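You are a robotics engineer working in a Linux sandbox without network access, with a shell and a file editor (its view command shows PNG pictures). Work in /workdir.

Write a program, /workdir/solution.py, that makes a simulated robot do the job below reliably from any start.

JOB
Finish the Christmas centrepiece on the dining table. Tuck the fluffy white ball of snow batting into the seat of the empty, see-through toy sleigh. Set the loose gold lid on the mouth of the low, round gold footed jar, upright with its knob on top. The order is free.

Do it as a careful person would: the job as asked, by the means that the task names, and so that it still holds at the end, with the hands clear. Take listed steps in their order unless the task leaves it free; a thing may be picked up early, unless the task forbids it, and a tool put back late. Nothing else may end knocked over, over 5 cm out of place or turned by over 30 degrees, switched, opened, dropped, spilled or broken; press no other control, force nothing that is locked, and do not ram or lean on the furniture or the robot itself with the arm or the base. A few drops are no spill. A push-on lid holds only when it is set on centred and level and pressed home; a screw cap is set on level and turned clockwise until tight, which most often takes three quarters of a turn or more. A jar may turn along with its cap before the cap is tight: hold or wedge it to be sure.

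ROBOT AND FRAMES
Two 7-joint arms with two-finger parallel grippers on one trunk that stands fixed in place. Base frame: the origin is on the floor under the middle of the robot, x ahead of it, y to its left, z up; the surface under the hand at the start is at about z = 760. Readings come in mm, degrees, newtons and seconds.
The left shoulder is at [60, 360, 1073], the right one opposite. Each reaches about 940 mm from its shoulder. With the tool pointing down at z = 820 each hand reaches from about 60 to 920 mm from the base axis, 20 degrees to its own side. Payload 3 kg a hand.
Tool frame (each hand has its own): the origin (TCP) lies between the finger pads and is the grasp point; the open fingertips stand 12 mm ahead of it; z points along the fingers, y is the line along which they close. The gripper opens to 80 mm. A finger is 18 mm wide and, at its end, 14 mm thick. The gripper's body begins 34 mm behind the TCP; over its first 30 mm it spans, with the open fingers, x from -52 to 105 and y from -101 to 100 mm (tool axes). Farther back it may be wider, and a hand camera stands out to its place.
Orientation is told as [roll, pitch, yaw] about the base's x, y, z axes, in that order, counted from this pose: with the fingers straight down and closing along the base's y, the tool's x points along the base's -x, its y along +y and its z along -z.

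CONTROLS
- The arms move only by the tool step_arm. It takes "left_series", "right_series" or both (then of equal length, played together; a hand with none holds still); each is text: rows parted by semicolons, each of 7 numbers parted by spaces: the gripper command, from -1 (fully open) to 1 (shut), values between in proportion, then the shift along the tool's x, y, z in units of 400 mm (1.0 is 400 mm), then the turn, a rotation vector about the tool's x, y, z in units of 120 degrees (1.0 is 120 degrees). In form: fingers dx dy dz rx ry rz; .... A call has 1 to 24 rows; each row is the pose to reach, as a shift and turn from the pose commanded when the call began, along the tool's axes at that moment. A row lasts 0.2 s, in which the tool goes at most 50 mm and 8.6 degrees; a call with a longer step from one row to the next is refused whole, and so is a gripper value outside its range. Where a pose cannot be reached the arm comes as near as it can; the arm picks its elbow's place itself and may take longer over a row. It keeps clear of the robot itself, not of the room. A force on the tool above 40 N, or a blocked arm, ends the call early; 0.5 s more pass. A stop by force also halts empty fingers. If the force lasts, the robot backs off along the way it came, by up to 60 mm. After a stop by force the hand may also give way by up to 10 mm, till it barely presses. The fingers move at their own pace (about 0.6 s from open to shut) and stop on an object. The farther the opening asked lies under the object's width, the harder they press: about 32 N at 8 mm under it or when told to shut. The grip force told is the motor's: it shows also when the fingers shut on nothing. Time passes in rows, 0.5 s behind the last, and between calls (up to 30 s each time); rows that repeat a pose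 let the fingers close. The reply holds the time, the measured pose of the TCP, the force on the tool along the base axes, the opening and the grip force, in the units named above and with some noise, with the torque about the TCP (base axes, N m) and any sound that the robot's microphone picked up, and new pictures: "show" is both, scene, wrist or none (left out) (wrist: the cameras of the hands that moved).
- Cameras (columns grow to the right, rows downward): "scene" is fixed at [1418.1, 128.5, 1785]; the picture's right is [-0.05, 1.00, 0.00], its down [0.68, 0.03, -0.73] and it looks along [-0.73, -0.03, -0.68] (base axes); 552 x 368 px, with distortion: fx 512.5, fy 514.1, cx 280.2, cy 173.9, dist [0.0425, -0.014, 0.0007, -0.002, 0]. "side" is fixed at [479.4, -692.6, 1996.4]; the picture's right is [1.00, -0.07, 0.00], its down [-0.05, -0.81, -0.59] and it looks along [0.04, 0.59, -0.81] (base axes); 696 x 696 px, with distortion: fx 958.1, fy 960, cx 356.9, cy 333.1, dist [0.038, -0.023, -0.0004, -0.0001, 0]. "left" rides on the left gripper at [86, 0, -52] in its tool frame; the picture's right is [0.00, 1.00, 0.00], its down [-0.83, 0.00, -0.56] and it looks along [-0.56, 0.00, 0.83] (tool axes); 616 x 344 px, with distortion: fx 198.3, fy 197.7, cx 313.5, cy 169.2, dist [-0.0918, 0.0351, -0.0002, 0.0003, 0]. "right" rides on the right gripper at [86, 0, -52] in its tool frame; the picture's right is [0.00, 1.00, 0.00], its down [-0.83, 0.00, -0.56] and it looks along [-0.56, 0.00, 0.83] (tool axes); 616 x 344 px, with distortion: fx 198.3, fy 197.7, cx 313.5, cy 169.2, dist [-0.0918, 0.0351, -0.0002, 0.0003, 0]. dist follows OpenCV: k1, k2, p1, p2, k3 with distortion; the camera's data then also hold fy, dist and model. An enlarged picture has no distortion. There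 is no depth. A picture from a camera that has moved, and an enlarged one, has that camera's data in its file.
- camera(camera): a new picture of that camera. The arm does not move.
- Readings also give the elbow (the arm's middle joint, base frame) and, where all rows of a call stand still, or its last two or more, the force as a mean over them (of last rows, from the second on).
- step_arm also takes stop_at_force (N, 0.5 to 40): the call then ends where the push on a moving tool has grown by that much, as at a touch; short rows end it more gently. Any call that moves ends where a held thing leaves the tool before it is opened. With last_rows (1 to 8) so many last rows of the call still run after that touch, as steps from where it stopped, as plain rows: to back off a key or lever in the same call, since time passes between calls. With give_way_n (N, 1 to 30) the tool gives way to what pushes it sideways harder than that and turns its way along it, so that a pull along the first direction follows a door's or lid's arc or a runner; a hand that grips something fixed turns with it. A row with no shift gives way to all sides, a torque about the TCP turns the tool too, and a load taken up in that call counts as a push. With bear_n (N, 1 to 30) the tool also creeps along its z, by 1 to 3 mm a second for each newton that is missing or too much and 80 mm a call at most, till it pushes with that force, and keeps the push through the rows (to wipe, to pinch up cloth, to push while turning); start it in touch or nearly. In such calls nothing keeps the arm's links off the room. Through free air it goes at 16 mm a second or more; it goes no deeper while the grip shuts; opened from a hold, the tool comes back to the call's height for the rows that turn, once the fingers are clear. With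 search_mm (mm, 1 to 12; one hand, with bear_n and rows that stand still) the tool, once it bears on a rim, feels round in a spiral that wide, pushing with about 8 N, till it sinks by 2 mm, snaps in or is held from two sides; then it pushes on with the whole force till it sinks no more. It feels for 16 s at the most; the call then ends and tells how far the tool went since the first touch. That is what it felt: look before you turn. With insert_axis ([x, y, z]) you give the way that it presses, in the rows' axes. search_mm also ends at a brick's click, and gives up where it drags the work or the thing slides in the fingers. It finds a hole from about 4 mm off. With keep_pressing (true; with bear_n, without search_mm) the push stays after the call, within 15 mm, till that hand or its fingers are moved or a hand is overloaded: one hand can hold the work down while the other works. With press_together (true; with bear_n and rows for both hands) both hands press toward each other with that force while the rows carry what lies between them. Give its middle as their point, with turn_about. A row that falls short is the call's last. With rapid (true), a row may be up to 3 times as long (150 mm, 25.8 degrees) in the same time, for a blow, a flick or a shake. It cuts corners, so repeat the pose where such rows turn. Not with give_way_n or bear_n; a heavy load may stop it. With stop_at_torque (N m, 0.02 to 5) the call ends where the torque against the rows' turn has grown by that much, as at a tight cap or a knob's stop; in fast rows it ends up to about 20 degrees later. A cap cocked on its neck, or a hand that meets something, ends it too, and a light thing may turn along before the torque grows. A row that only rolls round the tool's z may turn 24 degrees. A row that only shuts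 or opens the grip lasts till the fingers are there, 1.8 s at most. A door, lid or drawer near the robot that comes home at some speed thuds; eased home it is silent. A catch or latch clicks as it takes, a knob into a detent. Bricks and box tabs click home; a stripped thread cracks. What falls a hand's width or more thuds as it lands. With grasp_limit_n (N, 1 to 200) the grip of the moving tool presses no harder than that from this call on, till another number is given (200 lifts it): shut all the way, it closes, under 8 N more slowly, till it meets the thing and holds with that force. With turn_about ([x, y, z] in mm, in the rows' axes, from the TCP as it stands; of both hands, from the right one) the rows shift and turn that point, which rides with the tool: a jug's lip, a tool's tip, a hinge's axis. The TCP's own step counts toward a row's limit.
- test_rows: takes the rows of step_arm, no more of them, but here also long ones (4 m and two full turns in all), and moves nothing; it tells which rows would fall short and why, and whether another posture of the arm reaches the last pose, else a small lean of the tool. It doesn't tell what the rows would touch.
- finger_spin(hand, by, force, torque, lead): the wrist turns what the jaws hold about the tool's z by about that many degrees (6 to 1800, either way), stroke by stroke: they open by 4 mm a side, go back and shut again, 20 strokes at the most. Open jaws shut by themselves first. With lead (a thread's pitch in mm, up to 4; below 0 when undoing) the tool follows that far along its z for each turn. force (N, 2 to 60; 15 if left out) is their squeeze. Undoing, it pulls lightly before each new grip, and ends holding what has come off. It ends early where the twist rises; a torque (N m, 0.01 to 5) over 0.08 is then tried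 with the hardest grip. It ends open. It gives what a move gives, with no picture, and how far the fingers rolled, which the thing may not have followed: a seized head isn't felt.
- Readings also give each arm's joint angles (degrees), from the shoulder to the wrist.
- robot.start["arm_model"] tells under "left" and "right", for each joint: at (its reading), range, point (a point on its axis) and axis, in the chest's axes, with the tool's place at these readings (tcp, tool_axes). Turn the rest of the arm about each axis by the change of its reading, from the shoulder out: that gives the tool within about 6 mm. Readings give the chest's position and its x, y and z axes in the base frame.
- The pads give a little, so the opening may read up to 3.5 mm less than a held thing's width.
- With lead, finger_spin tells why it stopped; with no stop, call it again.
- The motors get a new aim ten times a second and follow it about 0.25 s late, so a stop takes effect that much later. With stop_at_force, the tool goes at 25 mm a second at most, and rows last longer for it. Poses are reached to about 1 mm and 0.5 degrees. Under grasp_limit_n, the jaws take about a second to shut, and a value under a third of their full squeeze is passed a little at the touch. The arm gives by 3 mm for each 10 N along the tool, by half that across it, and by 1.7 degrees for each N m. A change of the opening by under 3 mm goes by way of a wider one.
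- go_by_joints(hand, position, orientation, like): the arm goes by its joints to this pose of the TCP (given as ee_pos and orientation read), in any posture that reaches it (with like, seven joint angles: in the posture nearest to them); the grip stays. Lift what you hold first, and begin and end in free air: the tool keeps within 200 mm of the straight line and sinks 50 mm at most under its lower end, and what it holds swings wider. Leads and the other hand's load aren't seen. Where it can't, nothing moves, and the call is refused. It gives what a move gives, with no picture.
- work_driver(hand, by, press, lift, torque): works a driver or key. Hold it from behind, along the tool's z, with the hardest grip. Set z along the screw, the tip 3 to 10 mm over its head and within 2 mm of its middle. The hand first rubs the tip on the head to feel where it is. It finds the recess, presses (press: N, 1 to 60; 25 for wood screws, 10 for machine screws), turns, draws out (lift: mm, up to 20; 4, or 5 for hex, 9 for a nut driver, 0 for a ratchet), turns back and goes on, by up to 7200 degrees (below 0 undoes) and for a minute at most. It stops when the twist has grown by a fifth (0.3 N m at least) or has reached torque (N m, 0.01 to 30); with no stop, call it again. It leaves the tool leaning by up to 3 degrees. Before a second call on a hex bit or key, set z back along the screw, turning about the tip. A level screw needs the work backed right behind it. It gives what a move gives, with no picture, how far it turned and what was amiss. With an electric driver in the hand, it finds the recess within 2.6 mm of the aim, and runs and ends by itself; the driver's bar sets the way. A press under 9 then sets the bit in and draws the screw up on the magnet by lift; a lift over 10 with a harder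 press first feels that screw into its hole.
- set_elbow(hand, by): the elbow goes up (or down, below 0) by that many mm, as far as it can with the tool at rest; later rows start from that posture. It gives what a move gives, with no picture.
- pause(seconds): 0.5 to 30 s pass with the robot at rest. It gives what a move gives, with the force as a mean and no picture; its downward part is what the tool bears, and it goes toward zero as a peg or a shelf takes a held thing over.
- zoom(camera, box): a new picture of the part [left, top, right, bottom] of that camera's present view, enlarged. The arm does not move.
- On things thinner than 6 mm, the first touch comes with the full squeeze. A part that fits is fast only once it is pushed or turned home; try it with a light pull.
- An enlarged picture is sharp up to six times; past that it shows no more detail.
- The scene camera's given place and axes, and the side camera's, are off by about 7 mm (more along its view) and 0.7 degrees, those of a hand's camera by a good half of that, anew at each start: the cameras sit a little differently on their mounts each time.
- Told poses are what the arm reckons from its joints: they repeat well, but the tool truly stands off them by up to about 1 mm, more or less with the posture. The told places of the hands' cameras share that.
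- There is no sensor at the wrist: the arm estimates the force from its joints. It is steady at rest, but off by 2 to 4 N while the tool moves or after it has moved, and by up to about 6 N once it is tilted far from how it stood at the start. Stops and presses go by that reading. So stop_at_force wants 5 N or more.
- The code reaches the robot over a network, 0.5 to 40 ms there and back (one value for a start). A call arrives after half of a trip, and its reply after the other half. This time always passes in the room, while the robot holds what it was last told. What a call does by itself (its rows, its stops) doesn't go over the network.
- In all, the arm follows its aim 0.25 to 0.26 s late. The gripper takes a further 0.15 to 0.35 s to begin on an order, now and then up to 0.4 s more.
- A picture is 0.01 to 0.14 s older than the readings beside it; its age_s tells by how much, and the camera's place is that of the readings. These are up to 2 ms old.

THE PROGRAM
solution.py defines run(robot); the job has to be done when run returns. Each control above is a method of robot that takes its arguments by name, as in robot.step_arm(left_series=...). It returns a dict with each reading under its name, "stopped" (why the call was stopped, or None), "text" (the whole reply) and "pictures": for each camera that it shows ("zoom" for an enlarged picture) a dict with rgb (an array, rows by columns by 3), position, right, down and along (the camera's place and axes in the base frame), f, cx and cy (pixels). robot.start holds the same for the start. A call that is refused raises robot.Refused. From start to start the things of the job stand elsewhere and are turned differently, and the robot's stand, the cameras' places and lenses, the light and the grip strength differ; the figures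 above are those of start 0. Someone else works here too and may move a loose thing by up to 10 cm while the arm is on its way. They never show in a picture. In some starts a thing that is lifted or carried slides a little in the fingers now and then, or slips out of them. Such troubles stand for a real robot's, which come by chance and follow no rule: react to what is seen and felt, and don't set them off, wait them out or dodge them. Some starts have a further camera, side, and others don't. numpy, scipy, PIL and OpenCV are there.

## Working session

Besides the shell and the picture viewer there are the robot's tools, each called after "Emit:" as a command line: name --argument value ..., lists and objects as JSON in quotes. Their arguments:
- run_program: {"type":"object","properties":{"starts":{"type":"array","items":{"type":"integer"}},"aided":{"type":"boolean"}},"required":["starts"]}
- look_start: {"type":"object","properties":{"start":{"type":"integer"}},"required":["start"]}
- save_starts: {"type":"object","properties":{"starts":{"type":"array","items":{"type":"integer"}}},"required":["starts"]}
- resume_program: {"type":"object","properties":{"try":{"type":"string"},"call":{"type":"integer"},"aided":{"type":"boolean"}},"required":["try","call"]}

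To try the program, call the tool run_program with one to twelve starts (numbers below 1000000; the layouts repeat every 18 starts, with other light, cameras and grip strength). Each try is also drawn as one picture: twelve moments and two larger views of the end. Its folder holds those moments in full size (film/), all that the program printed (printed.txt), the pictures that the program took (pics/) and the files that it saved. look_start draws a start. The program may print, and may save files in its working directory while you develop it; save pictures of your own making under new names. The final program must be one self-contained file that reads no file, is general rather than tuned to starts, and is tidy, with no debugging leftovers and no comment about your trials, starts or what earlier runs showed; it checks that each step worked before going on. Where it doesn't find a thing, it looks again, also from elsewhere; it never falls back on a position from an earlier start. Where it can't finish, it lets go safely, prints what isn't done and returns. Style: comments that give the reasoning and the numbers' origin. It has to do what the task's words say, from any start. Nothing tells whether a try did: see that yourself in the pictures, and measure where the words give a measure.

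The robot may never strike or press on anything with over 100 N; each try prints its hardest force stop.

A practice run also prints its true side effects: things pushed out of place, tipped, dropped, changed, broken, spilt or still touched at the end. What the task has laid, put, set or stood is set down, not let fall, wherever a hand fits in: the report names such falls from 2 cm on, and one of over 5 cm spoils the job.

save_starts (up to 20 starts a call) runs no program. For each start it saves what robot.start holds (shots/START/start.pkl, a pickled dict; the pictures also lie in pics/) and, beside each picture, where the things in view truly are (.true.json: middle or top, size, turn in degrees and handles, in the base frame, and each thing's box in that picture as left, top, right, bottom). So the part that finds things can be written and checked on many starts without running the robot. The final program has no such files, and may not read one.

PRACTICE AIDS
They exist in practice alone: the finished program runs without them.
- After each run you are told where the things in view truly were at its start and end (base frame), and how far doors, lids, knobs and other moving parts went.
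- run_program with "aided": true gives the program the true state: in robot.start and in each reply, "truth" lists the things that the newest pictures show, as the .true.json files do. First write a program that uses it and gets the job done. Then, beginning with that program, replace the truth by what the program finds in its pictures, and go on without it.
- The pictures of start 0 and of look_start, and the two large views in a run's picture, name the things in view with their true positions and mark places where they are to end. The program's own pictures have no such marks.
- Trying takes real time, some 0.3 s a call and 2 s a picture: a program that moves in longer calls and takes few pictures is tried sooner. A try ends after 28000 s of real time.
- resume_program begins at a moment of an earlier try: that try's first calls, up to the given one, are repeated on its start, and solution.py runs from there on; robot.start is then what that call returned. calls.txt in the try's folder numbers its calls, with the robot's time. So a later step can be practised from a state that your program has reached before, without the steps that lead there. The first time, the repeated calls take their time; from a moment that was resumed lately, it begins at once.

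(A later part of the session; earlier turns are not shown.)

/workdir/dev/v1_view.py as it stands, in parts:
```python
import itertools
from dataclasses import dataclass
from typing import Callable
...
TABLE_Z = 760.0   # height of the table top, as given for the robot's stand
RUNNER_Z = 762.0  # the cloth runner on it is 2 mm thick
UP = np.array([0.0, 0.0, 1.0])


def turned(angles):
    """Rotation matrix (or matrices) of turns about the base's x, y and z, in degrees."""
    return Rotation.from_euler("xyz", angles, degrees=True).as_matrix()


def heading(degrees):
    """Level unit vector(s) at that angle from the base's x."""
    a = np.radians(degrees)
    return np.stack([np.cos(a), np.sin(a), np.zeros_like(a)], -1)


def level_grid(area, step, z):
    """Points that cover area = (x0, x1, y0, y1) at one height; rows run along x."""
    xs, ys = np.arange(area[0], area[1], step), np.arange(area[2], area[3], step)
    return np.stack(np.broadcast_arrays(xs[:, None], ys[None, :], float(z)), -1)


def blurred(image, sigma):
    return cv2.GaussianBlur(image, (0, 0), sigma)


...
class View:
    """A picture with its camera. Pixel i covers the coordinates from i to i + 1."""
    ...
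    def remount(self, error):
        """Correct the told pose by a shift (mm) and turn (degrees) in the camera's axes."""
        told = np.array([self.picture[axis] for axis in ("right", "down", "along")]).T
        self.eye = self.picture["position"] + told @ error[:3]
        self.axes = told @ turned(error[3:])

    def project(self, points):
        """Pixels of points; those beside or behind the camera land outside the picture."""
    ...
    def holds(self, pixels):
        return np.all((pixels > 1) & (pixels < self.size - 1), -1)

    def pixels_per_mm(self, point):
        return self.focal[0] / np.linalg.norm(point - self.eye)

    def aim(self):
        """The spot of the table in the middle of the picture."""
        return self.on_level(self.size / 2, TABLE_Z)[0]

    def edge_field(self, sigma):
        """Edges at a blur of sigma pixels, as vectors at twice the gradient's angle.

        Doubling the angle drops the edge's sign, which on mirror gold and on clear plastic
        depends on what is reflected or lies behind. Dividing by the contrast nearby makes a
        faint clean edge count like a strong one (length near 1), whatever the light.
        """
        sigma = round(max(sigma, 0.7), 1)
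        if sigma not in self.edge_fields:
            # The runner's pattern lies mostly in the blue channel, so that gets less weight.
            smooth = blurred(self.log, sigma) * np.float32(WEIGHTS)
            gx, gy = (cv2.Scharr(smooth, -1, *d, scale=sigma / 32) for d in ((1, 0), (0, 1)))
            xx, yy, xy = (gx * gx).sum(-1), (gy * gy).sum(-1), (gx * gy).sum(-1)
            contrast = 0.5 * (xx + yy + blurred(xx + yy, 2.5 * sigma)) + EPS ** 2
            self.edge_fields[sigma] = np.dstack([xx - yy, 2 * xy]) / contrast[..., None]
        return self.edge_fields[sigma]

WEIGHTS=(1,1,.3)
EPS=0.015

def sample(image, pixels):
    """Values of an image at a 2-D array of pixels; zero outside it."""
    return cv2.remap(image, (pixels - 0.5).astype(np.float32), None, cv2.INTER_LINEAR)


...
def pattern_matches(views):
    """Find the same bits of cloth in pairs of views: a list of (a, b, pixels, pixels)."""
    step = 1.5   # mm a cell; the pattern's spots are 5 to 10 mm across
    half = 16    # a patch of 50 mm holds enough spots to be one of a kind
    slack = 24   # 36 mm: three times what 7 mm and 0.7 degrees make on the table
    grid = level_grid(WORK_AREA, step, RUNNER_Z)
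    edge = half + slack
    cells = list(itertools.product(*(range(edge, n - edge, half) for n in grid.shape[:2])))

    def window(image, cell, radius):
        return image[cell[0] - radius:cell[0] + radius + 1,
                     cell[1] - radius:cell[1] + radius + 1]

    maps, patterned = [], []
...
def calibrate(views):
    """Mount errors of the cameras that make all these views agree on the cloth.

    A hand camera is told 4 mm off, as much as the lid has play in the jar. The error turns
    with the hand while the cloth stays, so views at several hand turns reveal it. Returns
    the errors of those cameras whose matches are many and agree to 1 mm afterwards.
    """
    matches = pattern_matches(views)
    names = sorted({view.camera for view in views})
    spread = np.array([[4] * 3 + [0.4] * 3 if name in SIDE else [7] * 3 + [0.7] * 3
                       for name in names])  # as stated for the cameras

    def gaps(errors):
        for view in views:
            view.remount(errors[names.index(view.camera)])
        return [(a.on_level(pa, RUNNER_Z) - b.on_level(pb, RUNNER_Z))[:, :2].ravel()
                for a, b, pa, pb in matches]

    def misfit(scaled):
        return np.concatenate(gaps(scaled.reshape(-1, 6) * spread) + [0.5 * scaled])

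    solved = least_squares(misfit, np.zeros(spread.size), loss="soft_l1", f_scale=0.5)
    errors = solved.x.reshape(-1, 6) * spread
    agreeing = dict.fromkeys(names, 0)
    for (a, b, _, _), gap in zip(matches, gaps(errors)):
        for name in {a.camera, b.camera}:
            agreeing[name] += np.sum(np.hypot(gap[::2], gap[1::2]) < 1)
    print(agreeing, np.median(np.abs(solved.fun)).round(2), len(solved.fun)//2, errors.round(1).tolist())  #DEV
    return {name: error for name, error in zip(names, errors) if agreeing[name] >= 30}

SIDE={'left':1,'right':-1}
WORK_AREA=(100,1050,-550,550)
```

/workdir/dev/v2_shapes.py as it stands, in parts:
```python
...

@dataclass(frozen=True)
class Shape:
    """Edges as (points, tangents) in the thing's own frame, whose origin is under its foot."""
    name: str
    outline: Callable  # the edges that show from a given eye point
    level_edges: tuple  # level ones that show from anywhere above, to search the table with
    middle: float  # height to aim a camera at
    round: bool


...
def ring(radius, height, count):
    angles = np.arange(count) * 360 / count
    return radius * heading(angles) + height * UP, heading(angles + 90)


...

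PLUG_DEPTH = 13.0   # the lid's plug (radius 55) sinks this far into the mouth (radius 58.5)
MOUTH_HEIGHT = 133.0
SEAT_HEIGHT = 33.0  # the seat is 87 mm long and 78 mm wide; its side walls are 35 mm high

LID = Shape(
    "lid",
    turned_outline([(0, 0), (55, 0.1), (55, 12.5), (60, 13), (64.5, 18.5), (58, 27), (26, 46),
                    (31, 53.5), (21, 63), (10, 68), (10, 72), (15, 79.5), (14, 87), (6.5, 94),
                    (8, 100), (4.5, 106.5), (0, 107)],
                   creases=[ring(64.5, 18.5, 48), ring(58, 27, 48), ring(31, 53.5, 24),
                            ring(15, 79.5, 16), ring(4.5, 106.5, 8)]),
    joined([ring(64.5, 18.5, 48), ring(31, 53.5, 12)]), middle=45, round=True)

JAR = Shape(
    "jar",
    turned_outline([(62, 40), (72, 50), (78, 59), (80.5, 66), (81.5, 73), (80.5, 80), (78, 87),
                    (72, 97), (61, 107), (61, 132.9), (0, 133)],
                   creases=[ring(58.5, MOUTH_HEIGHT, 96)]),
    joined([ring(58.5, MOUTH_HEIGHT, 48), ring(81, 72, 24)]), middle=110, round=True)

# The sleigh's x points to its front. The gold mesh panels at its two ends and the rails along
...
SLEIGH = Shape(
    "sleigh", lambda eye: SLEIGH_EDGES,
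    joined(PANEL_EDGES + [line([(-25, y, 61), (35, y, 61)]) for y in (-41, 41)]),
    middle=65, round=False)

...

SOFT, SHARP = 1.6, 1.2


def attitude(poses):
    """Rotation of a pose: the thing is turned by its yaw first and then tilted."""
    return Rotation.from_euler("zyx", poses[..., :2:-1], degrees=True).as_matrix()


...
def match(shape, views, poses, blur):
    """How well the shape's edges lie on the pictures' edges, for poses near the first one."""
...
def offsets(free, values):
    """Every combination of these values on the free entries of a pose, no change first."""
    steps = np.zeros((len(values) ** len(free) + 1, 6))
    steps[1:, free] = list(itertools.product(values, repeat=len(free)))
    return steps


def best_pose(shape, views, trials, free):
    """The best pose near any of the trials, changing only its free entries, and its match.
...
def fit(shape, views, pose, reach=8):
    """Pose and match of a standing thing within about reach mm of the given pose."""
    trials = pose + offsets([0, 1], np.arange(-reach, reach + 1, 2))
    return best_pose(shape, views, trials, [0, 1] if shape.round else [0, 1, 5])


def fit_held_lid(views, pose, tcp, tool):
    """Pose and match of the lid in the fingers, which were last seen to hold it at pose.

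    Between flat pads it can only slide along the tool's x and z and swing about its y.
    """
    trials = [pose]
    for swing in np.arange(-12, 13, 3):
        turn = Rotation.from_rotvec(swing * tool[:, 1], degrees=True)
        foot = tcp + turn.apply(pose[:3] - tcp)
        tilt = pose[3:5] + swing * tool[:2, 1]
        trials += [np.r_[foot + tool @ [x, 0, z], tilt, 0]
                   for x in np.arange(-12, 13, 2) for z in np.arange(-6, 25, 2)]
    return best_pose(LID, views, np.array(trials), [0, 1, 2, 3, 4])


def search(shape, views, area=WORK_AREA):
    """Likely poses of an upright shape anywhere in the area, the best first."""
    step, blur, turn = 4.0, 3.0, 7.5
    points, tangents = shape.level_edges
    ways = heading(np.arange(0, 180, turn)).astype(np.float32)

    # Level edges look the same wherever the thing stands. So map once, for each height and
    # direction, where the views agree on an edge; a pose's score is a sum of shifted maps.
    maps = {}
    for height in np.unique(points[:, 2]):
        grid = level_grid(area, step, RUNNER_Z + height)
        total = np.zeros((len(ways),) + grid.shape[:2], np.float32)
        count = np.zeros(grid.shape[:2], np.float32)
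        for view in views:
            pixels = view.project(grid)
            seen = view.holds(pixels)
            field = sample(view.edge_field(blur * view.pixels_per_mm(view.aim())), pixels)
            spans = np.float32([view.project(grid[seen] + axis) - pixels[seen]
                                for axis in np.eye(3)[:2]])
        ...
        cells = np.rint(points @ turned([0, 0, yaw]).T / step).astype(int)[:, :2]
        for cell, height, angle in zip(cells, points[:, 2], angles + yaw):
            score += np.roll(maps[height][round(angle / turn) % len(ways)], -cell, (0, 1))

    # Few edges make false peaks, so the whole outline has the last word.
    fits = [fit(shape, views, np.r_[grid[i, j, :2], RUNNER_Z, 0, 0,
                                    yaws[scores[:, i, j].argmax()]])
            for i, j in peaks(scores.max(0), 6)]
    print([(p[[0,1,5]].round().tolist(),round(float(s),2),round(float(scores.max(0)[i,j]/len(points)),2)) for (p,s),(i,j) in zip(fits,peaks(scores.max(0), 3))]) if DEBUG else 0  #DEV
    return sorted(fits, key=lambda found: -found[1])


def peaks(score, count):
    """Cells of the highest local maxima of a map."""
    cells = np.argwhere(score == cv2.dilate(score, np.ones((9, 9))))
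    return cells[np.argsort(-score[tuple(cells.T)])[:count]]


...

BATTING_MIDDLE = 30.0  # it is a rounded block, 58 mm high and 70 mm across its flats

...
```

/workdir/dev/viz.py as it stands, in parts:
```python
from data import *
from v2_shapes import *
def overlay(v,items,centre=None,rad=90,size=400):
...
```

View /workdir/view/a.png

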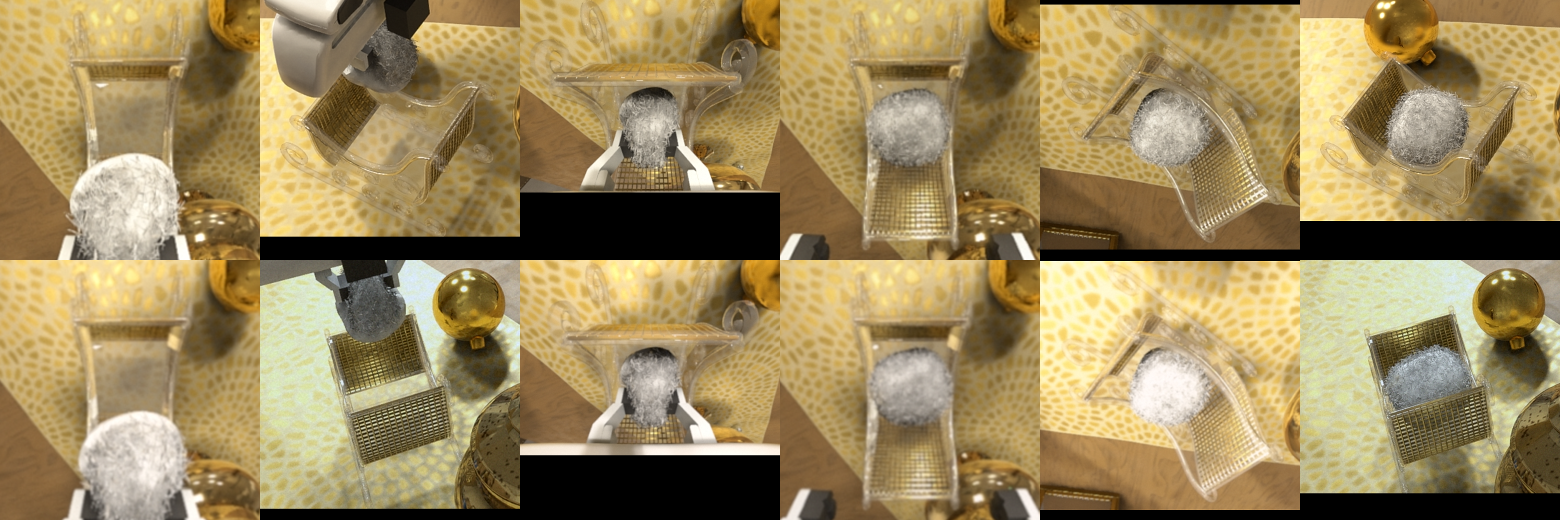

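```bash
cd /workdir/dev; python - <<'E'
s=open('v1_view.py').read()
s=s.replace('''import itertools
from dataclasses''','''"""Finish the centrepiece: set the gold lid on its jar, tuck the batting into the sleigh.

Both hands first survey the table. The cloth runner's pattern calibrates the cameras, and
models of the things are then fitted to the pictures. Each thing is looked at again just
before it is touched, and while one hand sets a thing down the other watches from the side.
Whatever does not look or feel as it should raises a Setback: the hand then puts back what it
holds, and the step begins anew with fresh pictures.

Lengths are in mm, angles in degrees and forces in newtons, in the base frame.
"""
import itertools
from dataclasses''')
s=s.replace('''UP = np.array([0.0, 0.0, 1.0])
''','''WORK_AREA = (120, 940, -520, 520)    # x and y ranges that the hands can work in
SEEN_AREA = (100, 1050, -550, 550)   # what the survey's pictures cover
SIDES = {"left": 1, "right": -1}
UP = np.array([0.0, 0.0, 1.0])
''')
s=s.replace("\nWEIGHTS=(1,1,.3)\nEPS=0.015\n","\n").replace("np.float32(WEIGHTS)","np.float32([1, 1, 0.3])")
s=s.replace('''            contrast = 0.5 * (xx + yy + blurred(xx + yy, 2.5 * sigma)) + EPS ** 2
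''','''            # Slopes under 0.015 are grain, of the sensor or of the wood.
            contrast = 0.5 * (xx + yy + blurred(xx + yy, 2.5 * sigma)) + 0.015 ** 2
''')
s=s.replace("grid = level_grid(WORK_AREA, step, RUNNER_Z)","grid = level_grid(SEEN_AREA, step, RUNNER_Z)").replace("name in SIDE else","name in SIDES else")
s=s.replace("\nSIDE={'left':1,'right':-1}\nWORK_AREA=(100,1050,-550,550)\n","")
s=s.replace("    print(agreeing,","    log(agreeing,").replace("def turned(angles):","def log(*a): pass  #DEV\ndef turned(angles):")
open('v1_view.py','w').write(s)

s=open('v2_shapes.py').read()
s=s.replace('''    middle: float  # height to aim a camera at
''','''    bulk: tuple  # upright cylinders (x, radius, height) that hold it, for the hand to avoid
    middle: float  # height to aim a camera at
''').replace("@dataclass(frozen=True)","@dataclass(frozen=True, eq=False)")
s=s.replace("ring(31, 53.5, 12)]), middle=45, round=True)","ring(31, 53.5, 12)]),\n    bulk=((0, 65, 40), (0, 31, 107)), middle=45, round=True)")
s=s.replace("ring(81, 72, 24)]), middle=110, round=True)","ring(81, 72, 24)]),\n    bulk=((0, 82, 107), (0, 61, 133)), middle=110, round=True)")
s=s.replace("    middle=65, round=False)","    bulk=((-50, 65, 138), (50, 65, 93)), middle=65, round=False)")
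a=s.index("SOFT, SHARP");b=s.index("def attitude")
s=s[:a]+'''SOFT, SHARP = 1.6, 1.2  # blur (mm) of the edges while scanning in 2 mm steps, and at the end
# A shape that is there matches by 0.45 to 1, clutter and other gold things by 0.3 at most.
SHAPE_SEEN = 0.36


'''+s[b:]
a=s.index("def fit_held_lid");b=s.index("def search(shape")
s=s[:a]+'''def fit_held_lid(views, tcp, axes):
    """Pose and match of the lid as it hangs by its knob from a tool at that pose.

    Between flat pads it can only swing about the tool's y, slide across the 18 mm pads, and
    slide down until the knob's top leaves them.
    """
    trials = [np.r_[tcp - KNOB_HEIGHT * UP, 0, 0, 0]]
    for swing in np.arange(-12, 13, 3):
        turn = Rotation.from_rotvec(swing * axes[:, 1], degrees=True)
        foot = tcp - turn.apply(KNOB_HEIGHT * UP)
        trials += [np.r_[foot + axes @ [x, 0, z], swing * axes[:2, 1], 0]
                   for x in np.arange(-12, 13, 2) for z in np.arange(-4, 33, 2)]
    return best_pose(LID, views, np.array(trials), [0, 1, 2, 3, 4])


def fit_lid_on_jar(views, jar):
    """Pose and match of the lid if it lies on the jar, be it seated or cocked on the rim."""
    seated = jar + np.r_[SEATED_HEIGHT * UP, 0, 0, 0]
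    trials = [seated]
    # Off centre, the plug rides up on the rim at that side and the other side sinks.
    for out in heading(np.arange(0, 360, 15)):
        trials += [seated + np.r_[shift * out + rise * UP, tilt * out[1], -tilt * out[0], 0]
                   for shift in np.arange(0, 25, 3) for rise in np.arange(-3, 16, 3)
                   for tilt in np.arange(0, 19, 3)]
    return best_pose(LID, views, np.array(trials), [0, 1, 2, 3, 4])


'''+s[b:]
s=s.replace('''def search(shape, views, area=WORK_AREA):
    """Likely poses of an upright shape anywhere in the area, the best first."""''','''def search(shape, views):
    """The likeliest pose of the shape standing anywhere on the table, and its match."""''').replace("level_grid(area, step, RUNNER_Z + height)","level_grid(SEEN_AREA, step, RUNNER_Z + height)")
a=s.index("    print([(p[[0,1,5]]");b=s.index("def peaks")
s=s[:a]+"    return max(fits, key=lambda result: result[1])\n\n\n"+s[b:]
s=s.replace('''PLUG_DEPTH = 13.0   # the lid's plug (radius 55) sinks this far into the mouth (radius 58.5)
MOUTH_HEIGHT = 133.0
SEAT_HEIGHT = 33.0  #''','''MOUTH_HEIGHT = 133.0
SEATED_HEIGHT = 120.0  # the lid's plug (radius 55) sinks 13 mm into the mouth (radius 58.5)
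KNOB_HEIGHT = 79.0     # gripped here, the pads cover the bulb and their tips clear the cone
KNOB_WIDTH = 29.5
SEAT_HEIGHT = 33.0     #''')
a=s.index("BATTING_MIDDLE = 30.0")
s=s[:a]+'''BATTING_MIDDLE = 29.0  # it is a rounded block, 58 mm high and 70 mm across its flats
BATTING_SEEN = 0.42    # it matches by 0.5 or more; the silver deer and glints by 0.35 at most


def whiteness(view, point):
    """Log of blue over red, smoothed over the fibres: about 0.7 more on white than on wood."""
    return blurred(view.log[..., 2] - view.log[..., 0], max(0.7, 2 * view.pixels_per_mm(point)))


def batting_match(views, middles):
    """From 0 to 1: how far all views show a white ball with a darker colour all round it."""
    total, count = np.zeros(len(middles)), np.zeros(len(middles))
    cosines, sines, _ = heading(np.arange(0, 360, 22.5)).T[..., None]
    for view in views:
        sight = middles - view.eye
        across = np.cross(sight, view.axes[:, 1])
        across, along = (a[:, None] / np.linalg.norm(a, axis=1)[:, None, None]
                         for a in (across, np.cross(sight, across)))
        spokes = cosines * across + sines * along
        white = whiteness(view, view.aim())
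        # From any side its outline, fibres and all, lies 30 to 44 mm from its middle.
        pixels = [view.project(middles[:, None] + radius * spokes) for radius in (8, 28, 49)]
        core, inside, outside = (sample(white, ring_pixels) for ring_pixels in pixels)
        seen = view.holds(pixels[2]).all(1)
        total += seen * np.tanh((np.minimum(core, inside) - outside) / 0.4).mean(1)
        count += seen
    # A place that only one or two of many views show is trusted less.
    return total / (count + 0.15 * len(views))


def fit_batting(views, middle, reach, free=(0, 1)):
    """The batting's middle within reach mm of the given one along the free axes; its match."""
    middles = middle + offsets(list(free), np.linspace(-reach, reach, 17))[1:, :3]
    scores = batting_match(views, middles)
    # The match has a flat top, so take the middle of that top.
    return middles[scores >= scores.max() - 0.03].mean(0), scores.max()


def search_batting(views):
    """Its likeliest middle, on the table or lying on other things, and its match."""
    fits = []
    for rise in (0, 45, 90):
        grid = level_grid(WORK_AREA, 8.0, TABLE_Z + BATTING_MIDDLE + rise)
        scores = batting_match(views, grid.reshape(-1, 3))
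        fits.append(fit_batting(views, grid.reshape(-1, 3)[scores.argmax()], 32, (0, 1, 2)))
    middle, score = max(fits, key=lambda result: result[1])
    log('batting', [(m.round(1).tolist(), round(float(s), 2)) for m, s in fits])  #DEV
    # Its height is seen to only about 8 mm; near the table, the table tells it better.
    if middle[2] < TABLE_Z + BATTING_MIDDLE + 15:
        return fit_batting(views, np.r_[middle[:2], TABLE_Z + BATTING_MIDDLE], 24)
    return middle, score


def batting_footprint(view, middle):
    """The points (x, y) that it covers in a view from above; None if it is not there."""
    x, y = middle[:2]
    grid = level_grid((x - 75, x + 75, y - 75, y + 75), 1.0, middle[2] + 5)
    white = sample(whiteness(view, middle), view.project(grid))
    radius = np.hypot(grid[..., 0] - x, grid[..., 1] - y)
    inside, outside = np.median(white[radius < 22]), np.median(white[radius > 55])
    # Opening the mask cuts off stray fibres and thin white things next to it.
    _, labels = cv2.connectedComponents(cv2.morphologyEx(
        np.uint8(white > (inside + outside) / 2), cv2.MORPH_OPEN,
        cv2.getStructuringElement(cv2.MORPH_ELLIPSE, (25, 25))))
    blob = labels == labels[75, 75]
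    # With its fibres it covers 5200 square mm lying flat, and some 4000 on its side.
    log('footprint', round(inside - outside, 2), blob.sum())  #DEV
    if inside - outside < 0.15 or not labels[75, 75] or not 2500 < blob.sum() < 8000:
        return None
    return grid[blob][:, :2]
'''
open('v2_shapes.py','w').write(s)
E
cat > v3_control.py <<'E'
from v2_shapes import *  #DEV
# --------------------------------------------------------------------------------------
# Hands and cameras
# --------------------------------------------------------------------------------------

OPEN = 80.0
EMPTY = 6.0   # shut fingers read 17 mm or more on the batting, 15 or more on the knob
TOUCH = 6.0   # the lightest push that stands out from the force reading's 4 N of error
# With the TCP this high the fingers clear the lidded jar (989), and a held lid the deer (929).
TRAVEL_Z = 1030.0
SURVEY_Z = 1100.0


class Setback(Exception):
    """Something did not look or feel as it should; the text says what."""


def tool_axes(pitch, yaw):
    """The tool's axes as columns; below 0, pitch points the fingers away along the yaw."""
    return turned([0, pitch, yaw]) @ np.diag([-1.0, 1.0, -1.0])


def at_height(point, z):
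    return np.r_[point[:2], z]


class Hand:
    """One arm with its gripper."""

    def __init__(self, robot, name):
        self.robot, self.name, self.side = robot, name, SIDES[name]
        self.shoulder = np.array([60.0, 360.0 * self.side, 1073.0])
        self.asked_opening = OPEN
        self.picked_at = None  # while it holds a thing: the pose in which it gripped it
        self.read(robot.start)
        # Rows count from the commanded pose. Keeping track of that pose is twice as exact
        # as starting each move from the measured one.
        self.aim, self.aim_axes = self.tcp, self.axes

    def read(self, reply):
        self.tcp = np.array(reply[f"{self.name}_ee_pos"], float)
        self.axes = turned(reply[f"{self.name}_orientation"]) @ tool_axes(0, 0)
        self.opening = reply[f"{self.name}_opening"]

    def bearing(self, point):
        x, y = point[:2] - self.shoulder[:2]
        return np.degrees(np.arctan2(y, x))

    def reaches(self, position, axes):
        """The wrist, 207 mm behind the TCP, gets 805 mm from the shoulder; 20 are kept spare."""
        return np.linalg.norm(position - 207 * axes[:, 2] - self.shoulder) < 785

    def lean_for(self, position):
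        """How far the fingers have to lean outward for the TCP to get there."""
        bearing = self.bearing(position)
        return next((lean for lean in range(36)
                     if self.reaches(position, tool_axes(-lean, bearing))), 36)

    def leaning(self, position, yaw):
        """Tool axes at this yaw, as upright as the arm's reach allows at that position."""
        bearing = self.bearing(position)
        return turned([0, -self.lean_for(position), bearing]) @ tool_axes(0, yaw - bearing)

    def move(self, position=None, axes=None, pace=45.0, rest=1, **options):
        """Go straight to a pose, at most pace mm a row, then stay for rest rows.

        Returns whether a touch, asked for with stop_at_force, ended the move.
        """
        position = self.aim if position is None else np.asarray(position, float)
        axes = self.aim_axes if axes is None else axes
        shift = (position - self.aim) @ self.aim_axes
        turn = Rotation.from_matrix(self.aim_axes.T @ axes).as_rotvec(degrees=True)
        # Easing in and out makes the middle rows 1.5 times as long as the mean.
        count = 1 + int(1.5 * max(np.linalg.norm(shift) / pace, np.linalg.norm(turn) / 8))
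        if count + rest > 24:
            half_turn = Rotation.from_rotvec(turn / 2, degrees=True).as_matrix()
            halfway = (self.aim + position) / 2, self.aim_axes @ half_turn
            return (self.move(*halfway, pace, 0, **options)
                    or self.move(position, axes, pace, rest, **options))

        times = np.minimum(np.arange(1, count + rest + 1) / count, 1)
        rows = [np.r_[1 - self.asked_opening / 40, part * shift / 400, part * turn / 120]
                for part in times ** 2 * (3 - 2 * times)]
        series = "; ".join(" ".join(f"{value:.6f}" for value in row) for row in rows)
        reply = self.robot.step_arm(**{f"{self.name}_series": series}, **options)
        self.read(reply)

        stopped = reply["stopped"]
        short = np.linalg.norm(self.tcp - position)
        askew = np.degrees(Rotation.from_matrix(self.axes.T @ axes).magnitude())
        log(reply['clock'], self.name, position.round(1), f'{short:.1f} {askew:.1f}', reply[self.name + '_orientation'], reply[self.name + '_wrist_force'], self.opening, (stopped or '')[:90], reply.get('heard', ''))  #DEV
        self.aim = self.tcp if stopped or short > 2.5 else position
        self.aim_axes = self.axes if askew > 1.5 else axes
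        if stopped and "stop_at_force" not in options:
            raise Setback(stopped)
        if self.picked_at and self.opening < EMPTY:
            raise Setback(f"the {self.name} hand has lost what it held")
        if not stopped and (short > 8 or askew > 5):
            raise Setback(f"the {self.name} hand cannot reach {position.round()}")
        return bool(stopped)

    def rise(self, z=TRAVEL_Z):
        if self.aim[2] < z - 1:
            self.move(at_height(self.aim, z), pace=25)

    def travel(self, position, axes, z=TRAVEL_Z):
        """Go to a pose by way of height z or above, and come to rest there for a picture."""
        self.rise(z)
        self.move(at_height(position, max(position[2], z)), axes,
                  pace=35 if self.picked_at else 45, rest=2)
        if position[2] < z:
            self.move(position, pace=25, rest=2)

    def look_at(self, point, distance, slant):
        """Aim the camera at the point, slant degrees off the vertical or as reach allows."""
        bearing = self.bearing(point)
        for angle in range(slant, 72, 2):
            # The camera is pitched by 34 degrees; 8 less keep the point off the fingers.
            axes = tool_axes(26 - angle, bearing)
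            eye = point + distance * turned([0, -angle, bearing]) @ UP
            position = eye - axes @ [86, 0, -52]
            position[2] = max(position[2], TRAVEL_Z)
            if self.reaches(position, axes):
                break
        self.travel(position, axes)

    def park(self, work_y=0.0):
        """Wait on the hand's own side, clear of the other arm when that works at work_y.

        A gripper is 200 mm wide and the forearm comes in aslant, hence 400 mm between them.
        """
        y = self.side * (400 + max(0.0, self.side * work_y))
        position = np.array([420.0, y, SURVEY_Z])
        if np.linalg.norm(self.aim - position) > 5:
            self.travel(position, tool_axes(0, 0))

    def set_opening(self, opening, rest=2, **options):
        self.asked_opening = opening
        self.move(rest=rest, **options)

    def grip(self, force, narrowest, widest):
        """Shut the fingers till they stand still, and check the width that they hold."""
        self.set_opening(0, grasp_limit_n=force)
        for _ in range(10):
            last = self.opening
            self.move(rest=3)
            if last - self.opening < 1:
                break
        width = self.opening
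        if not narrowest < width < widest:
            self.set_opening(OPEN)
            raise Setback(f"the fingers shut to {width:.0f} mm")
        self.picked_at = self.aim, self.aim_axes

    def release(self, opening=OPEN):
        self.picked_at = None
        self.set_opening(opening)

    def withdraw(self):
        """Put back whatever is still held, and end open and above the things."""
        picked_at, self.picked_at = self.picked_at, None
        if picked_at:
            self.move(rest=20)  # a light grip takes seconds to shut on nothing
        if picked_at and self.opening > EMPTY:
            position, axes = picked_at
            self.travel(at_height(position, TRAVEL_Z), axes)
            self.move(position, pace=4, stop_at_force=TOUCH)
            self.release()
        self.rise()
        if self.asked_opening < OPEN:
            self.release()


class Cameras:
    """The two hand cameras and the scene camera, which every start has."""

    def __init__(self, robot, hands):
        self.robot, self.hands = robot, hands
        self.mount_errors = {}
        self.start_poses = {name: (hand.tcp, hand.axes) for name, hand in hands.items()}

    def view(self, name, picture):
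        return View(name, picture, self.mount_errors.get(name, np.zeros(6)))

    def wide(self, name):
        return self.view(name, self.robot.camera(camera=name)["pictures"][name])

    def zoom(self, name, box):
        return self.view(name, self.robot.zoom(camera=name, box=box)["pictures"]["zoom"])

    def close_up(self, name, point, radius):
        """An enlarged view of what lies within radius mm of the point."""
        if name in self.hands:
            # Carry the point along with the hand back to where the first picture was taken.
            hand, (tcp, axes) = self.hands[name], self.start_poses[name]
            point = tcp + axes @ hand.axes.T @ (point - hand.tcp)
        first = self.view(name, self.robot.start["pictures"][name])
        middle, half = first.project(point[None])[0], radius * first.pixels_per_mm(point)
        corners = np.clip([middle - half, middle + half], 0, first.size).astype(int)
        if np.ptp(corners, axis=0).min() < 20:
            return self.wide(name)
        return self.zoom(name, corners.ravel().tolist())

    def calibrate_on(self, close_views, other_views):
        """Calibrate the cameras that are not calibrated yet, and correct all these views."""
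        if len(self.mount_errors) < 3:
            self.mount_errors = {**calibrate(close_views), **self.mount_errors}
        for view in close_views + other_views:
            view.remount(self.mount_errors.get(view.camera, np.zeros(6)))


# --------------------------------------------------------------------------------------
# The job
# --------------------------------------------------------------------------------------

# Stations of the left hand (the right one mirrors them): x, y, pitch, yaw, and whether an
# enlarged and a wide picture are taken. Three look at the far half of the table over 85
# degrees of yaw, as the calibration needs; the last looks down at the near half. The second
# round is for what the first has missed.
SURVEYS = (
    ((570, 170, -5, 35, True, False), (580, 130, -3, 0, True, True),
     (580, 230, -10, -50, True, False), (430, 230, 20, -15, False, True)),
    ((620, 40, 10, 25, True, True), (620, 190, 5, -35, True, False),
     (400, 320, 0, -65, True, True), (400, 40, 25, -10, True, True)))
SURVEY_BOX = [150, 60, 466, 236]  # the middle of a hand's picture, above its fingers

# If the lid catches on the rim it is measured and tried once more, then tried by its play
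# of 2.5 mm to each side.
NUDGES = ((0, 0), (0, 0), (2.5, 0), (-2.5, 0), (0, 2.5), (0, -2.5))
BATTING_GRIP = 16.0    # gripped this far over its middle, the fingers stay over the rails
BATTING_CARRY_Z = 965.0  # its underside then passes 20 mm over the sleigh's back
ATTEMPTS = 6


class Job:
    """What is known of the table, and the two steps with their checks."""

    def __init__(self, robot):
        self.robot = robot
        self.hands = {name: Hand(robot, name) for name in SIDES}
        self.cameras = Cameras(robot, self.hands)
        self.worker, self.watcher = self.hands.values()
        self.places = {}  # by name: pose of a shape, middle of the batting

    # ----- finding things -----

    def survey(self, stations):
        """Look over the table with both hands, for all things whose place is not known."""
        close, wide = [], []
        self.watcher.park(self.worker.aim[1])
        for hand in (self.worker, self.watcher):
            for x, y, pitch, yaw, enlarged, whole in stations:
                hand.travel([x, hand.side * y, SURVEY_Z], tool_axes(pitch, hand.side * yaw))
                if enlarged:
                    close.append(self.cameras.zoom(hand.name, SURVEY_BOX))
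                if whole:
                    wide.append(self.cameras.wide(hand.name))
            hand.park()
        shared = np.mean([view.aim() for view in close], axis=0)
        close.append(self.cameras.close_up("scene", shared, 200))
        wide.append(self.cameras.wide("scene"))
        self.cameras.calibrate_on(close, wide)

        views = close + wide
        for shape in (JAR, SLEIGH, LID):
            if shape.name not in self.places:
                fits = [search(shape, views)]
                if shape is LID and "jar" in self.places:
                    fits.append(fit_lid_on_jar(views, self.places["jar"]))
                log('survey', shape.name, [(p.round(1).tolist(), round(float(s), 2)) for p, s in fits])  #DEV
                pose, score = max(fits, key=lambda result: result[1])
                if score > SHAPE_SEEN:
                    self.places[shape.name] = pose
        if "batting" not in self.places:
            middle, score = search_batting(views)
            log('survey batting', middle.round(1), round(score, 2))  #DEV
            if score > BATTING_SEEN:
                self.places["batting"] = middle

    def locate(self, name):
        """Where the thing was last seen; if it has been lost, look for it."""
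        for stations in SURVEYS:
            if name not in self.places:
                self.survey(stations)
        if name not in self.places:
            raise Setback(f"the {name} is not to be seen from any of the stations")
        return self.places[name]

    def expect(self, name, is_there):
        if not is_there:
            self.places.pop(name, None)
            raise Setback(f"the {name} is no longer where it was seen")

    def refit(self, shape, views):
        """Update the pose of a thing that should stand about where it was last seen."""
        pose, score = fit(shape, views, self.places[shape.name], reach=16)
        log('refit', shape.name, pose.round(1), round(score, 2))  #DEV
        self.expect(shape.name, score > SHAPE_SEEN)
        self.places[shape.name] = pose
        return pose

    def measure(self, shape):
        """Measure a thing with the hand that will serve it, so that its errors cancel."""
        middle = self.places[shape.name][:3] + shape.middle * UP
        self.worker.look_at(middle, distance=280, slant=32)
        return self.refit(shape, [self.cameras.close_up(self.worker.name, middle, 115)])

    # ----- sharing the space -----

    def assign_hands(self, place):
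        """The hand whose shoulder is nearer works at this place; the other makes room."""
        self.worker, self.watcher = sorted(
            self.hands.values(), key=lambda hand: np.linalg.norm(hand.shoulder - place[:3]))
        self.watcher.park(place[1])

    def crowding(self, position, yaw, shapes):
        """By how many mm, in all, the open gripper would come nearer than 15 mm to these."""
        # Corners and lowest height over the TCP of the gripper's body, and of its fingers.
        parts = (((-52, -101), (105, 101), 34), ((-9, -54), (9, 54), -12))
        total = 0.0
        for shape in shapes:
            pose = self.places.get(shape.name)
            for x, radius, height in shape.bulk if pose is not None else ():
                top = pose[:3] + x * heading(pose[5]) + height * UP - position
                local = (top @ tool_axes(0, yaw))[:2]
                for low, high, underside in parts:
                    beside = np.linalg.norm(local - np.clip(local, low, high)) - radius
                    total += max(0.0, 15 - max(beside, underside - top[2]))
        return total

    def grip_yaw(self, position, wanted, shapes, footprint=None):
        """A yaw near the wanted one that leaves room and grips the footprint where narrow."""
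        def cost(yaw):
            width = 0 if footprint is None else np.ptp(footprint @ heading(yaw + 90)[:2])
            return 3 * self.crowding(position, yaw, shapes) + width + abs(yaw - wanted) / 20

        return min(wanted + np.arange(-90, 91, 5), key=cost)

    def watch(self, point):
        """Have the free hand look on from the side, its TCP some 260 mm off the other's."""
        self.watcher.look_at(point, distance=430, slant=56)

    def check_unmoved(self, shape):
        """With the load above it, see from the side that a thing has stayed where it was."""
        known = self.places[shape.name]
        middle = known[:3] + shape.middle * UP
        self.watch(middle + 30 * UP)
        pose, score = fit(shape, [self.cameras.close_up(self.watcher.name, middle, 125)], known)
        log('unmoved', shape.name, (pose - known).round(1), round(score, 2))  #DEV
        self.expect(shape.name, score > SHAPE_SEEN and np.abs(pose - known).max() < 7)

    def inspect(self, point):
        """Close-ups of a finished step from three sides."""
        self.worker.look_at(point, distance=300, slant=36)
        self.watch(point)
        return [self.cameras.close_up(name, point, 120) for name in (*SIDES, "scene")]

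    # ----- the lid -----

    def set_lid(self):
        jar, lid = self.locate("jar"), self.locate("lid")
        self.assign_hands(jar)
        if lid[2] < RUNNER_Z + 50:  # else it lies on the jar and hides the rim
            jar = self.measure(JAR)
        hand = self.worker
        above = at_height(jar, TRAVEL_Z)
        # The lid has to stay level, so it is gripped with the lean that is needed later.
        lean = max(hand.lean_for(above), hand.lean_for(at_height(lid, TRAVEL_Z)))
        self.pick_lid(lean, hand.bearing(jar))
        hand.travel(above, tool_axes(-lean, hand.bearing(jar)))
        self.check_unmoved(JAR)
        self.seat_lid(jar)
        hand.release()
        hand.rise()
        if not self.lid_is_on():
            raise Setback("the lid does not sit level in the jar's mouth")

    def pick_lid(self, lean, wanted_yaw):
        def knob(pose, over=0.0):
            return pose[:3] + attitude(pose) @ UP * (KNOB_HEIGHT + over)

        hand, lid = self.worker, self.places["lid"]
        yaw = self.grip_yaw(knob(lid), wanted_yaw, (JAR, SLEIGH))
        self.watcher.park(lid[1])
        # Look from 55 mm up, the fingertips 15 mm over the knob, and again round the knob.
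        hand.travel(knob(lid, 55), attitude(lid) @ tool_axes(-lean, yaw))
        lid = self.refit(LID, [self.cameras.close_up(hand.name, knob(lid, -30), 95)])
        hand.move(knob(lid, 45), pace=10)
        self.expect("lid", not hand.move(knob(lid), pace=6, stop_at_force=2 * TOUCH))
        lid = self.refit(LID, [self.cameras.wide(hand.name)])
        hand.move(knob(lid), pace=5)
        del self.places["lid"]
        hand.grip(200, KNOB_WIDTH - 5, KNOB_WIDTH + 4)
        hand.move(knob(lid, 20), pace=8)

    def see_held_lid(self):
        """The hand's own camera tells where it hangs, the watcher's how high and how level."""
        hand = self.worker
        views = [self.cameras.wide(hand.name),
                 self.cameras.close_up(self.watcher.name, hand.tcp - 50 * UP, 100)]
        lid, score = fit_held_lid(views, hand.tcp, hand.axes)
        log('held', lid.round(1), (lid[:3] - hand.tcp).round(1), round(score, 2))  #DEV
        if score < SHAPE_SEEN:
            raise Setback("the lid does not hang in the fingers as it was gripped")
        return lid

    def hover_lid(self, foot):
        """Bring the lid's foot level to this point, however it has slid; returns its height."""
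        hand, lid = self.worker, self.see_held_lid()
        for _ in range(4):
            # A tilt under 2 degrees is within what the fit can tell, and does no harm.
            is_level = np.hypot(*lid[3:5]) < 2
            if is_level and np.hypot(*(foot - lid[:3])[:2]) < 1 and abs(foot[2] - lid[2]) < 3:
                break
            righting = np.eye(3) if is_level else attitude(lid).T
            hand.move(foot + righting @ (hand.aim - lid[:3]), righting @ hand.aim_axes,
                      pace=12, rest=2)
            lid = self.see_held_lid()
        return lid[2]

    def seat_lid(self, jar):
        """Lower the lid till the jar bears it, with its plug in the mouth."""
        hand, seated_z = self.worker, jar[2] + SEATED_HEIGHT
        for nudge in NUDGES:
            foot_z = self.hover_lid(jar[:3] + [*nudge, MOUTH_HEIGHT + 8])
            hover, hang = hand.aim, hand.tcp[2] - foot_z
            # The footed jar tips easily, and a stop comes 0.25 s late: go at 5 mm a second.
            hand.move(hover - (foot_z - seated_z + 3) * UP, pace=1.7, stop_at_force=TOUCH)
            felt, seen = hand.tcp[2] - hang, self.see_held_lid()[2]
            log('depth', round(felt - seated_z, 1), round(seen - seated_z, 1))  #DEV
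            # With one side of its plug caught on the rim, it stays 6.5 mm too high.
            if max(felt, seen) < seated_z + 3.5:
                return
            hand.move(hover, pace=8, rest=2)
        raise Setback("the lid keeps catching on the jar's rim")

    def lid_is_on(self):
        jar = self.locate("jar")
        seated = jar[:3] + SEATED_HEIGHT * UP
        lid, score = fit_lid_on_jar(self.inspect(seated + 30 * UP), jar)
        log('lid on', (lid[:3] - seated).round(1), lid[3:5].round(1), round(score, 2))  #DEV
        self.places["lid"] = lid
        self.expect("lid", score > SHAPE_SEEN)
        # Cocked on the rim, it would stand 6.5 mm too high and tilt by 6 degrees.
        return (np.hypot(*(lid[:2] - seated[:2])) < 7 and abs(lid[2] - seated[2]) < 4
                and np.hypot(*lid[3:5]) < 4)

    # ----- the batting -----

    def tuck_batting(self):
        sleigh = self.locate("sleigh")
        self.locate("batting")
        self.assign_hands(sleigh)
        sleigh = self.measure(SLEIGH)
        hand = self.worker
        # The fingers open across the seat, and the hand's camera stands over the low front.
        yaw = sleigh[5] % 360 - 180
        self.pick_batting(sleigh, yaw)
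        above = at_height(sleigh, BATTING_CARRY_Z)
        hand.travel(above, hand.leaning(above, yaw), BATTING_CARRY_Z)
        self.check_unmoved(SLEIGH)

        tucked = sleigh[:3] + (SEAT_HEIGHT + BATTING_MIDDLE + BATTING_GRIP) * UP
        hand.move(tucked + 65 * UP, pace=15)
        hand.move(tucked, pace=8, stop_at_force=TOUCH)
        if hand.tcp[2] > tucked[2] + 20:
            raise Setback("the batting meets something above the seat")
        # Between the side walls the fingers have room to open to 44 mm; to open fully they
        # first rise over the rails, or they would wedge and lift the sleigh.
        hand.release(44)
        hand.move(at_height(tucked, max(hand.aim[2], tucked[2] + 8)), pace=5)
        hand.release()
        hand.rise(BATTING_CARRY_Z)
        if not self.batting_is_in():
            raise Setback("the batting does not lie in the sleigh's seat")

    def pick_batting(self, sleigh, seat_yaw):
        hand, middle = self.worker, self.places["batting"]
        self.watcher.park(middle[1])
        hand.look_at(middle, distance=330, slant=0)
        footprint = batting_footprint(self.cameras.close_up(hand.name, middle, 110), middle)
        self.expect("batting", footprint is not None)
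        middle = at_height(footprint.mean(0), middle[2])
        grip = middle + BATTING_GRIP * UP
        if np.hypot(*(middle - sleigh[:3])[:2]) < 45:
            # It has fallen into the sleigh: take it along the seat, over the rails.
            yaw, grip[2] = seat_yaw, max(grip[2], sleigh[2] + 83)
        else:
            yaw = self.grip_yaw(grip, seat_yaw, (JAR, SLEIGH, LID), footprint)

        above = at_height(grip, BATTING_CARRY_Z)
        hand.travel(grip + 60 * UP, hand.leaning(above, yaw))
        seen, score = fit_batting([self.cameras.wide(hand.name)], middle, 24)
        log('batting near', middle.round(1), (seen - middle).round(1), round(score, 2), yaw)  #DEV
        self.expect("batting", score > BATTING_SEEN and np.linalg.norm(seen - middle) < 12)
        self.expect("batting", not hand.move(grip, pace=10, stop_at_force=2 * TOUCH))
        del self.places["batting"]
        # It is so soft that 5 N press it to a third of its width.
        hand.grip(5, EMPTY, 65)
        hand.move(grip + 20 * UP, pace=10)

    def batting_is_in(self):
        sleigh = self.locate("sleigh")
        seated = (SEAT_HEIGHT + BATTING_MIDDLE) * UP
        views = self.inspect(sleigh[:3] + seated)
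        sleigh = self.refit(SLEIGH, views)
        middle, score = fit_batting(views, sleigh[:3] + seated, 40, (0, 1, 2))
        self.places["batting"] = middle
        self.expect("batting", score > BATTING_SEEN)
        # Lying on a side wall instead, it would be over 20 mm aside or higher.
        off = (middle - sleigh[:3] - seated) @ attitude(sleigh)
        log('batting in', off.round(1), round(score, 2))  #DEV
        return bool(np.all(np.abs(off) < [22, 15, 16]))

    # ----- seeing it through -----

    def attempt(self, action):
        """Run an action; after a setback say why, and return False."""
        try:
            action()
        except (Setback, self.robot.Refused) as setback:
            print(f"Setback: {setback}")
            return False
        return True

    def withdraw(self):
        """Free and park both hands, the watcher first as it may stand in the other's way."""
        picked_at = self.worker.picked_at
        self.watcher.park((picked_at[0] if picked_at else self.worker.aim)[1])
        self.worker.withdraw()
        self.worker.park()

    def see_through(self, step):
        for _ in range(ATTEMPTS):
            if self.attempt(step):
                return True
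            any(self.attempt(self.withdraw) for _ in range(3))
        return False


def run(robot):
    job = Job(robot)
    # The lid goes first: where it stands it may be in the way of the gripper's body, which
    # comes lower for the batting.
    if not job.see_through(job.set_lid):
        print("Not done: the lid is not set on the jar.")
    if not job.see_through(job.tuck_batting):
        print("Not done: the batting is not tucked into the sleigh.")
    job.attempt(job.withdraw)
E
cat > build.py <<'E'
import sys,re
dev='dev' in sys.argv
parts=[open(f'/workdir/dev/{f}.py').read() for f in ('v1_view','v2_shapes','v3_control')]
parts=[re.sub(r'(?m)^from v\d_\w+ import \*  #DEV\n','',p).strip('\n') for p in parts]
s='\n\n\n'.join(parts)+'\n'
if dev:
    s=s.replace("def log(*a): pass  #DEV","import builtins\n_F=[]\ndef log(*a):\n    if not _F: _F.append(open('out.txt','w',buffering=1)); np.set_printoptions(suppress=True)\n    builtins.print(*a,file=_F[0])\ndef print(*a): builtins.print(*[str(x)[:200] for x in a]); log('##',*a)")
    for extra in sys.argv[2:]: s+='\n'+open(extra).read()
else:
    s=''.join(l for l in s.splitlines(True) if '#DEV' not in l)
open('/workdir/solution.py','w').write(s);compile(s,'s','exec');print(len(s.splitlines()),'lines')
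E
python build.py dev
```

```text
1098 lines
```

Emit:
run_program --starts '[0,2,13]'

```text
start 0: the program ran to its end; ended at 157 s after 89 calls; force stops 0; side effects: none; picture: runs/008_start0/film.png
truly, at the start (base frame, mm): tuft of snow batting middle [431.0, -150.0, 789.0]; left sleigh seat top [758.0, -48.0, 795.0], turned -115.0 degrees; jar lid middle [302.0, 151.0, 813.0], turned -87.0 degrees; footed jar middle [740.0, 152.0, 829.0], turned -90.0 degrees; deer figurine middle [727.0, 311.0, 846.0], turned -127.0 degrees; domed urn lid middle [876.0, -320.0, 1281.0], turned -90.0 degrees; hammered ball ornament middle [616.0, -97.0, 798.0], turned -120.0 degrees; tall brass urn middle [875.0, -320.0, 993.0], turned -90.0 degrees; toy sleigh middle [757.0, -49.0, 831.0], turned -115.0 degrees
truly, at the end (base frame, mm): tuft of snow batting middle [759.0, -47.0, 824.0]; left sleigh seat top [758.0, -48.0, 795.0], turned -115.0 degrees; jar lid middle [740.0, 153.0, 935.0], turned -82.0 degrees; footed jar middle [740.0, 152.0, 828.0], turned -90.0 degrees; hammered ball ornament middle [637.0, -463.0, 798.0], turned -49.0 degrees; deer figurine middle [727.0, 311.0, 846.0], turned -127.0 degrees
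truly, parts that move: lantern door turns from 0 (shut) to 120 (open) degrees: 0 at the start, 0 to 0 on the way, 0 at the end

start 2: the program ran to its end; ended at 321 s after 180 calls; force stops 0; side effects: none; picture: runs/008_start2/film.png
truly, at the start (base frame, mm): tuft of snow batting middle [381.0, -200.0, 789.0]; left sleigh seat top [708.0, -98.0, 795.0], turned -115.0 degrees; jar lid middle [310.0, 33.0, 813.0], turned 47.0 degrees; footed jar middle [690.0, 102.0, 829.0], turned -90.0 degrees; domed urn lid middle [826.0, -370.0, 1281.0], turned -90.0 degrees; hammered ball ornament middle [566.0, -147.0, 798.0], turned -120.0 degrees; tall brass urn middle [826.0, -370.0, 993.0], turned -90.0 degrees; deer figurine middle [677.0, 261.0, 846.0], turned -127.0 degrees; toy sleigh middle [707.0, -99.0, 831.0], turned -115.0 degrees; table runner middle [696.0, -363.0, 761.0], its own corners [[522.0, 555.0, 761.0], [522.0, -1276.0, 761.0], [867.0, -1279.0, 761.0], [867.0, 552.0, 761.0]], 100% lying open; hammered ball ornament middle [587.0, -513.0, 798.0], turned -49.0 degrees
truly, at the end (base frame, mm): tuft of snow batting middle [709.0, -99.0, 824.0]; left sleigh seat top [708.0, -98.0, 795.0], turned -115.0 degrees; jar lid middle [690.0, 102.0, 935.0], turned 40.0 degrees; footed jar middle [690.0, 102.0, 829.0], turned -90.0 degrees; hammered ball ornament middle [587.0, -513.0, 798.0], turned -49.0 degrees; glitter bauble middle [346.0, 763.0, 1035.0], turned -11.0 degrees; hammered ball ornament middle [566.0, -147.0, 798.0], turned -120.0 degrees; deer figurine middle [677.0, 261.0, 846.0], turned -127.0 degrees; tall brass urn middle [826.0, -370.0, 993.0], turned -90.0 degrees; domed urn lid middle [826.0, -370.0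, 1281.0], turned -90.0 degrees; table runner middle [696.0, -363.0, 761.0], its own corners [[522.0, 555.0, 761.0], [522.0, -1276.0, 761.0], [867.0, -1279.0, 761.0], [867.0, 552.0, 761.0]], 100% lying open
truly, parts that move: lantern door turns from 0 (shut) to 120 (open) degrees: 0 at the start, 0 to 0 on the way, 0 at the end
Setback: the lid does not hang in the fingers as it was gripped
Setback: stopped in row 12 (left hand): the held thing left the tool; the commanded pose is now the measured one

start 13: the program ran to its end; ended at 224 s after 123 calls; force stops 1, the hardest at 41 N; side effects: none; picture: runs/008_start13/film.png
truly, at the start (base frame, mm): tuft of snow batting middle [431.0, -200.0, 789.0]; left sleigh seat top [758.0, -98.0, 795.0], turned -115.0 degrees; jar lid middle [313.0, 153.0, 813.0], turned 7.0 degrees; footed jar middle [740.0, 102.0, 829.0], turned -90.0 degrees; domed urn lid middle [876.0, -370.0, 1281.0], turned -90.0 degrees; tall brass urn middle [875.0, -370.0, 993.0], turned -90.0 degrees; hammered ball ornament middle [616.0, -147.0, 798.0], turned -120.0 degrees; toy sleigh middle [757.0, -99.0, 831.0], turned -115.0 degrees; deer figurine middle [727.0, 261.0, 846.0], turned -127.0 degrees; table runner middle [746.0, -363.0, 761.0], its own corners [[573.0, 555.0, 761.0], [572.0, -1277.0, 761.0], [917.0, -1279.0, 761.0], [918.0, 552.0, 761.0]], 100% lying open
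truly, at the end (base frame, mm): tuft of snow batting middle [759.0, -99.0, 824.0]; left sleigh seat top [758.0, -98.0, 795.0], turned -115.0 degrees; jar lid middle [741.0, 103.0, 936.0], turned 5.0 degrees; footed jar middle [740.0, 102.0, 829.0], turned -90.0 degrees; glitter bauble middle [396.0, 763.0, 1035.0], turned -11.0 degrees; hammered ball ornament middle [637.0, -513.0, 798.0], turned -49.0 degrees; hammered ball ornament middle [616.0, -147.0, 798.0], turned -120.0 degrees
truly, parts that move: lantern door turns from 0 (shut) to 120 (open) degrees: 0 at the start, 0 to 0 on the way, 0 at the end
Setback: stopped in row 5 (left hand): the force on the tool passed its limit at 41 N (the readings are from after the stop); the commanded pose is now the measured one
Setback: stopped in row 10 (left hand): the held thing left the tool; the commanded pose is now the measured one
```

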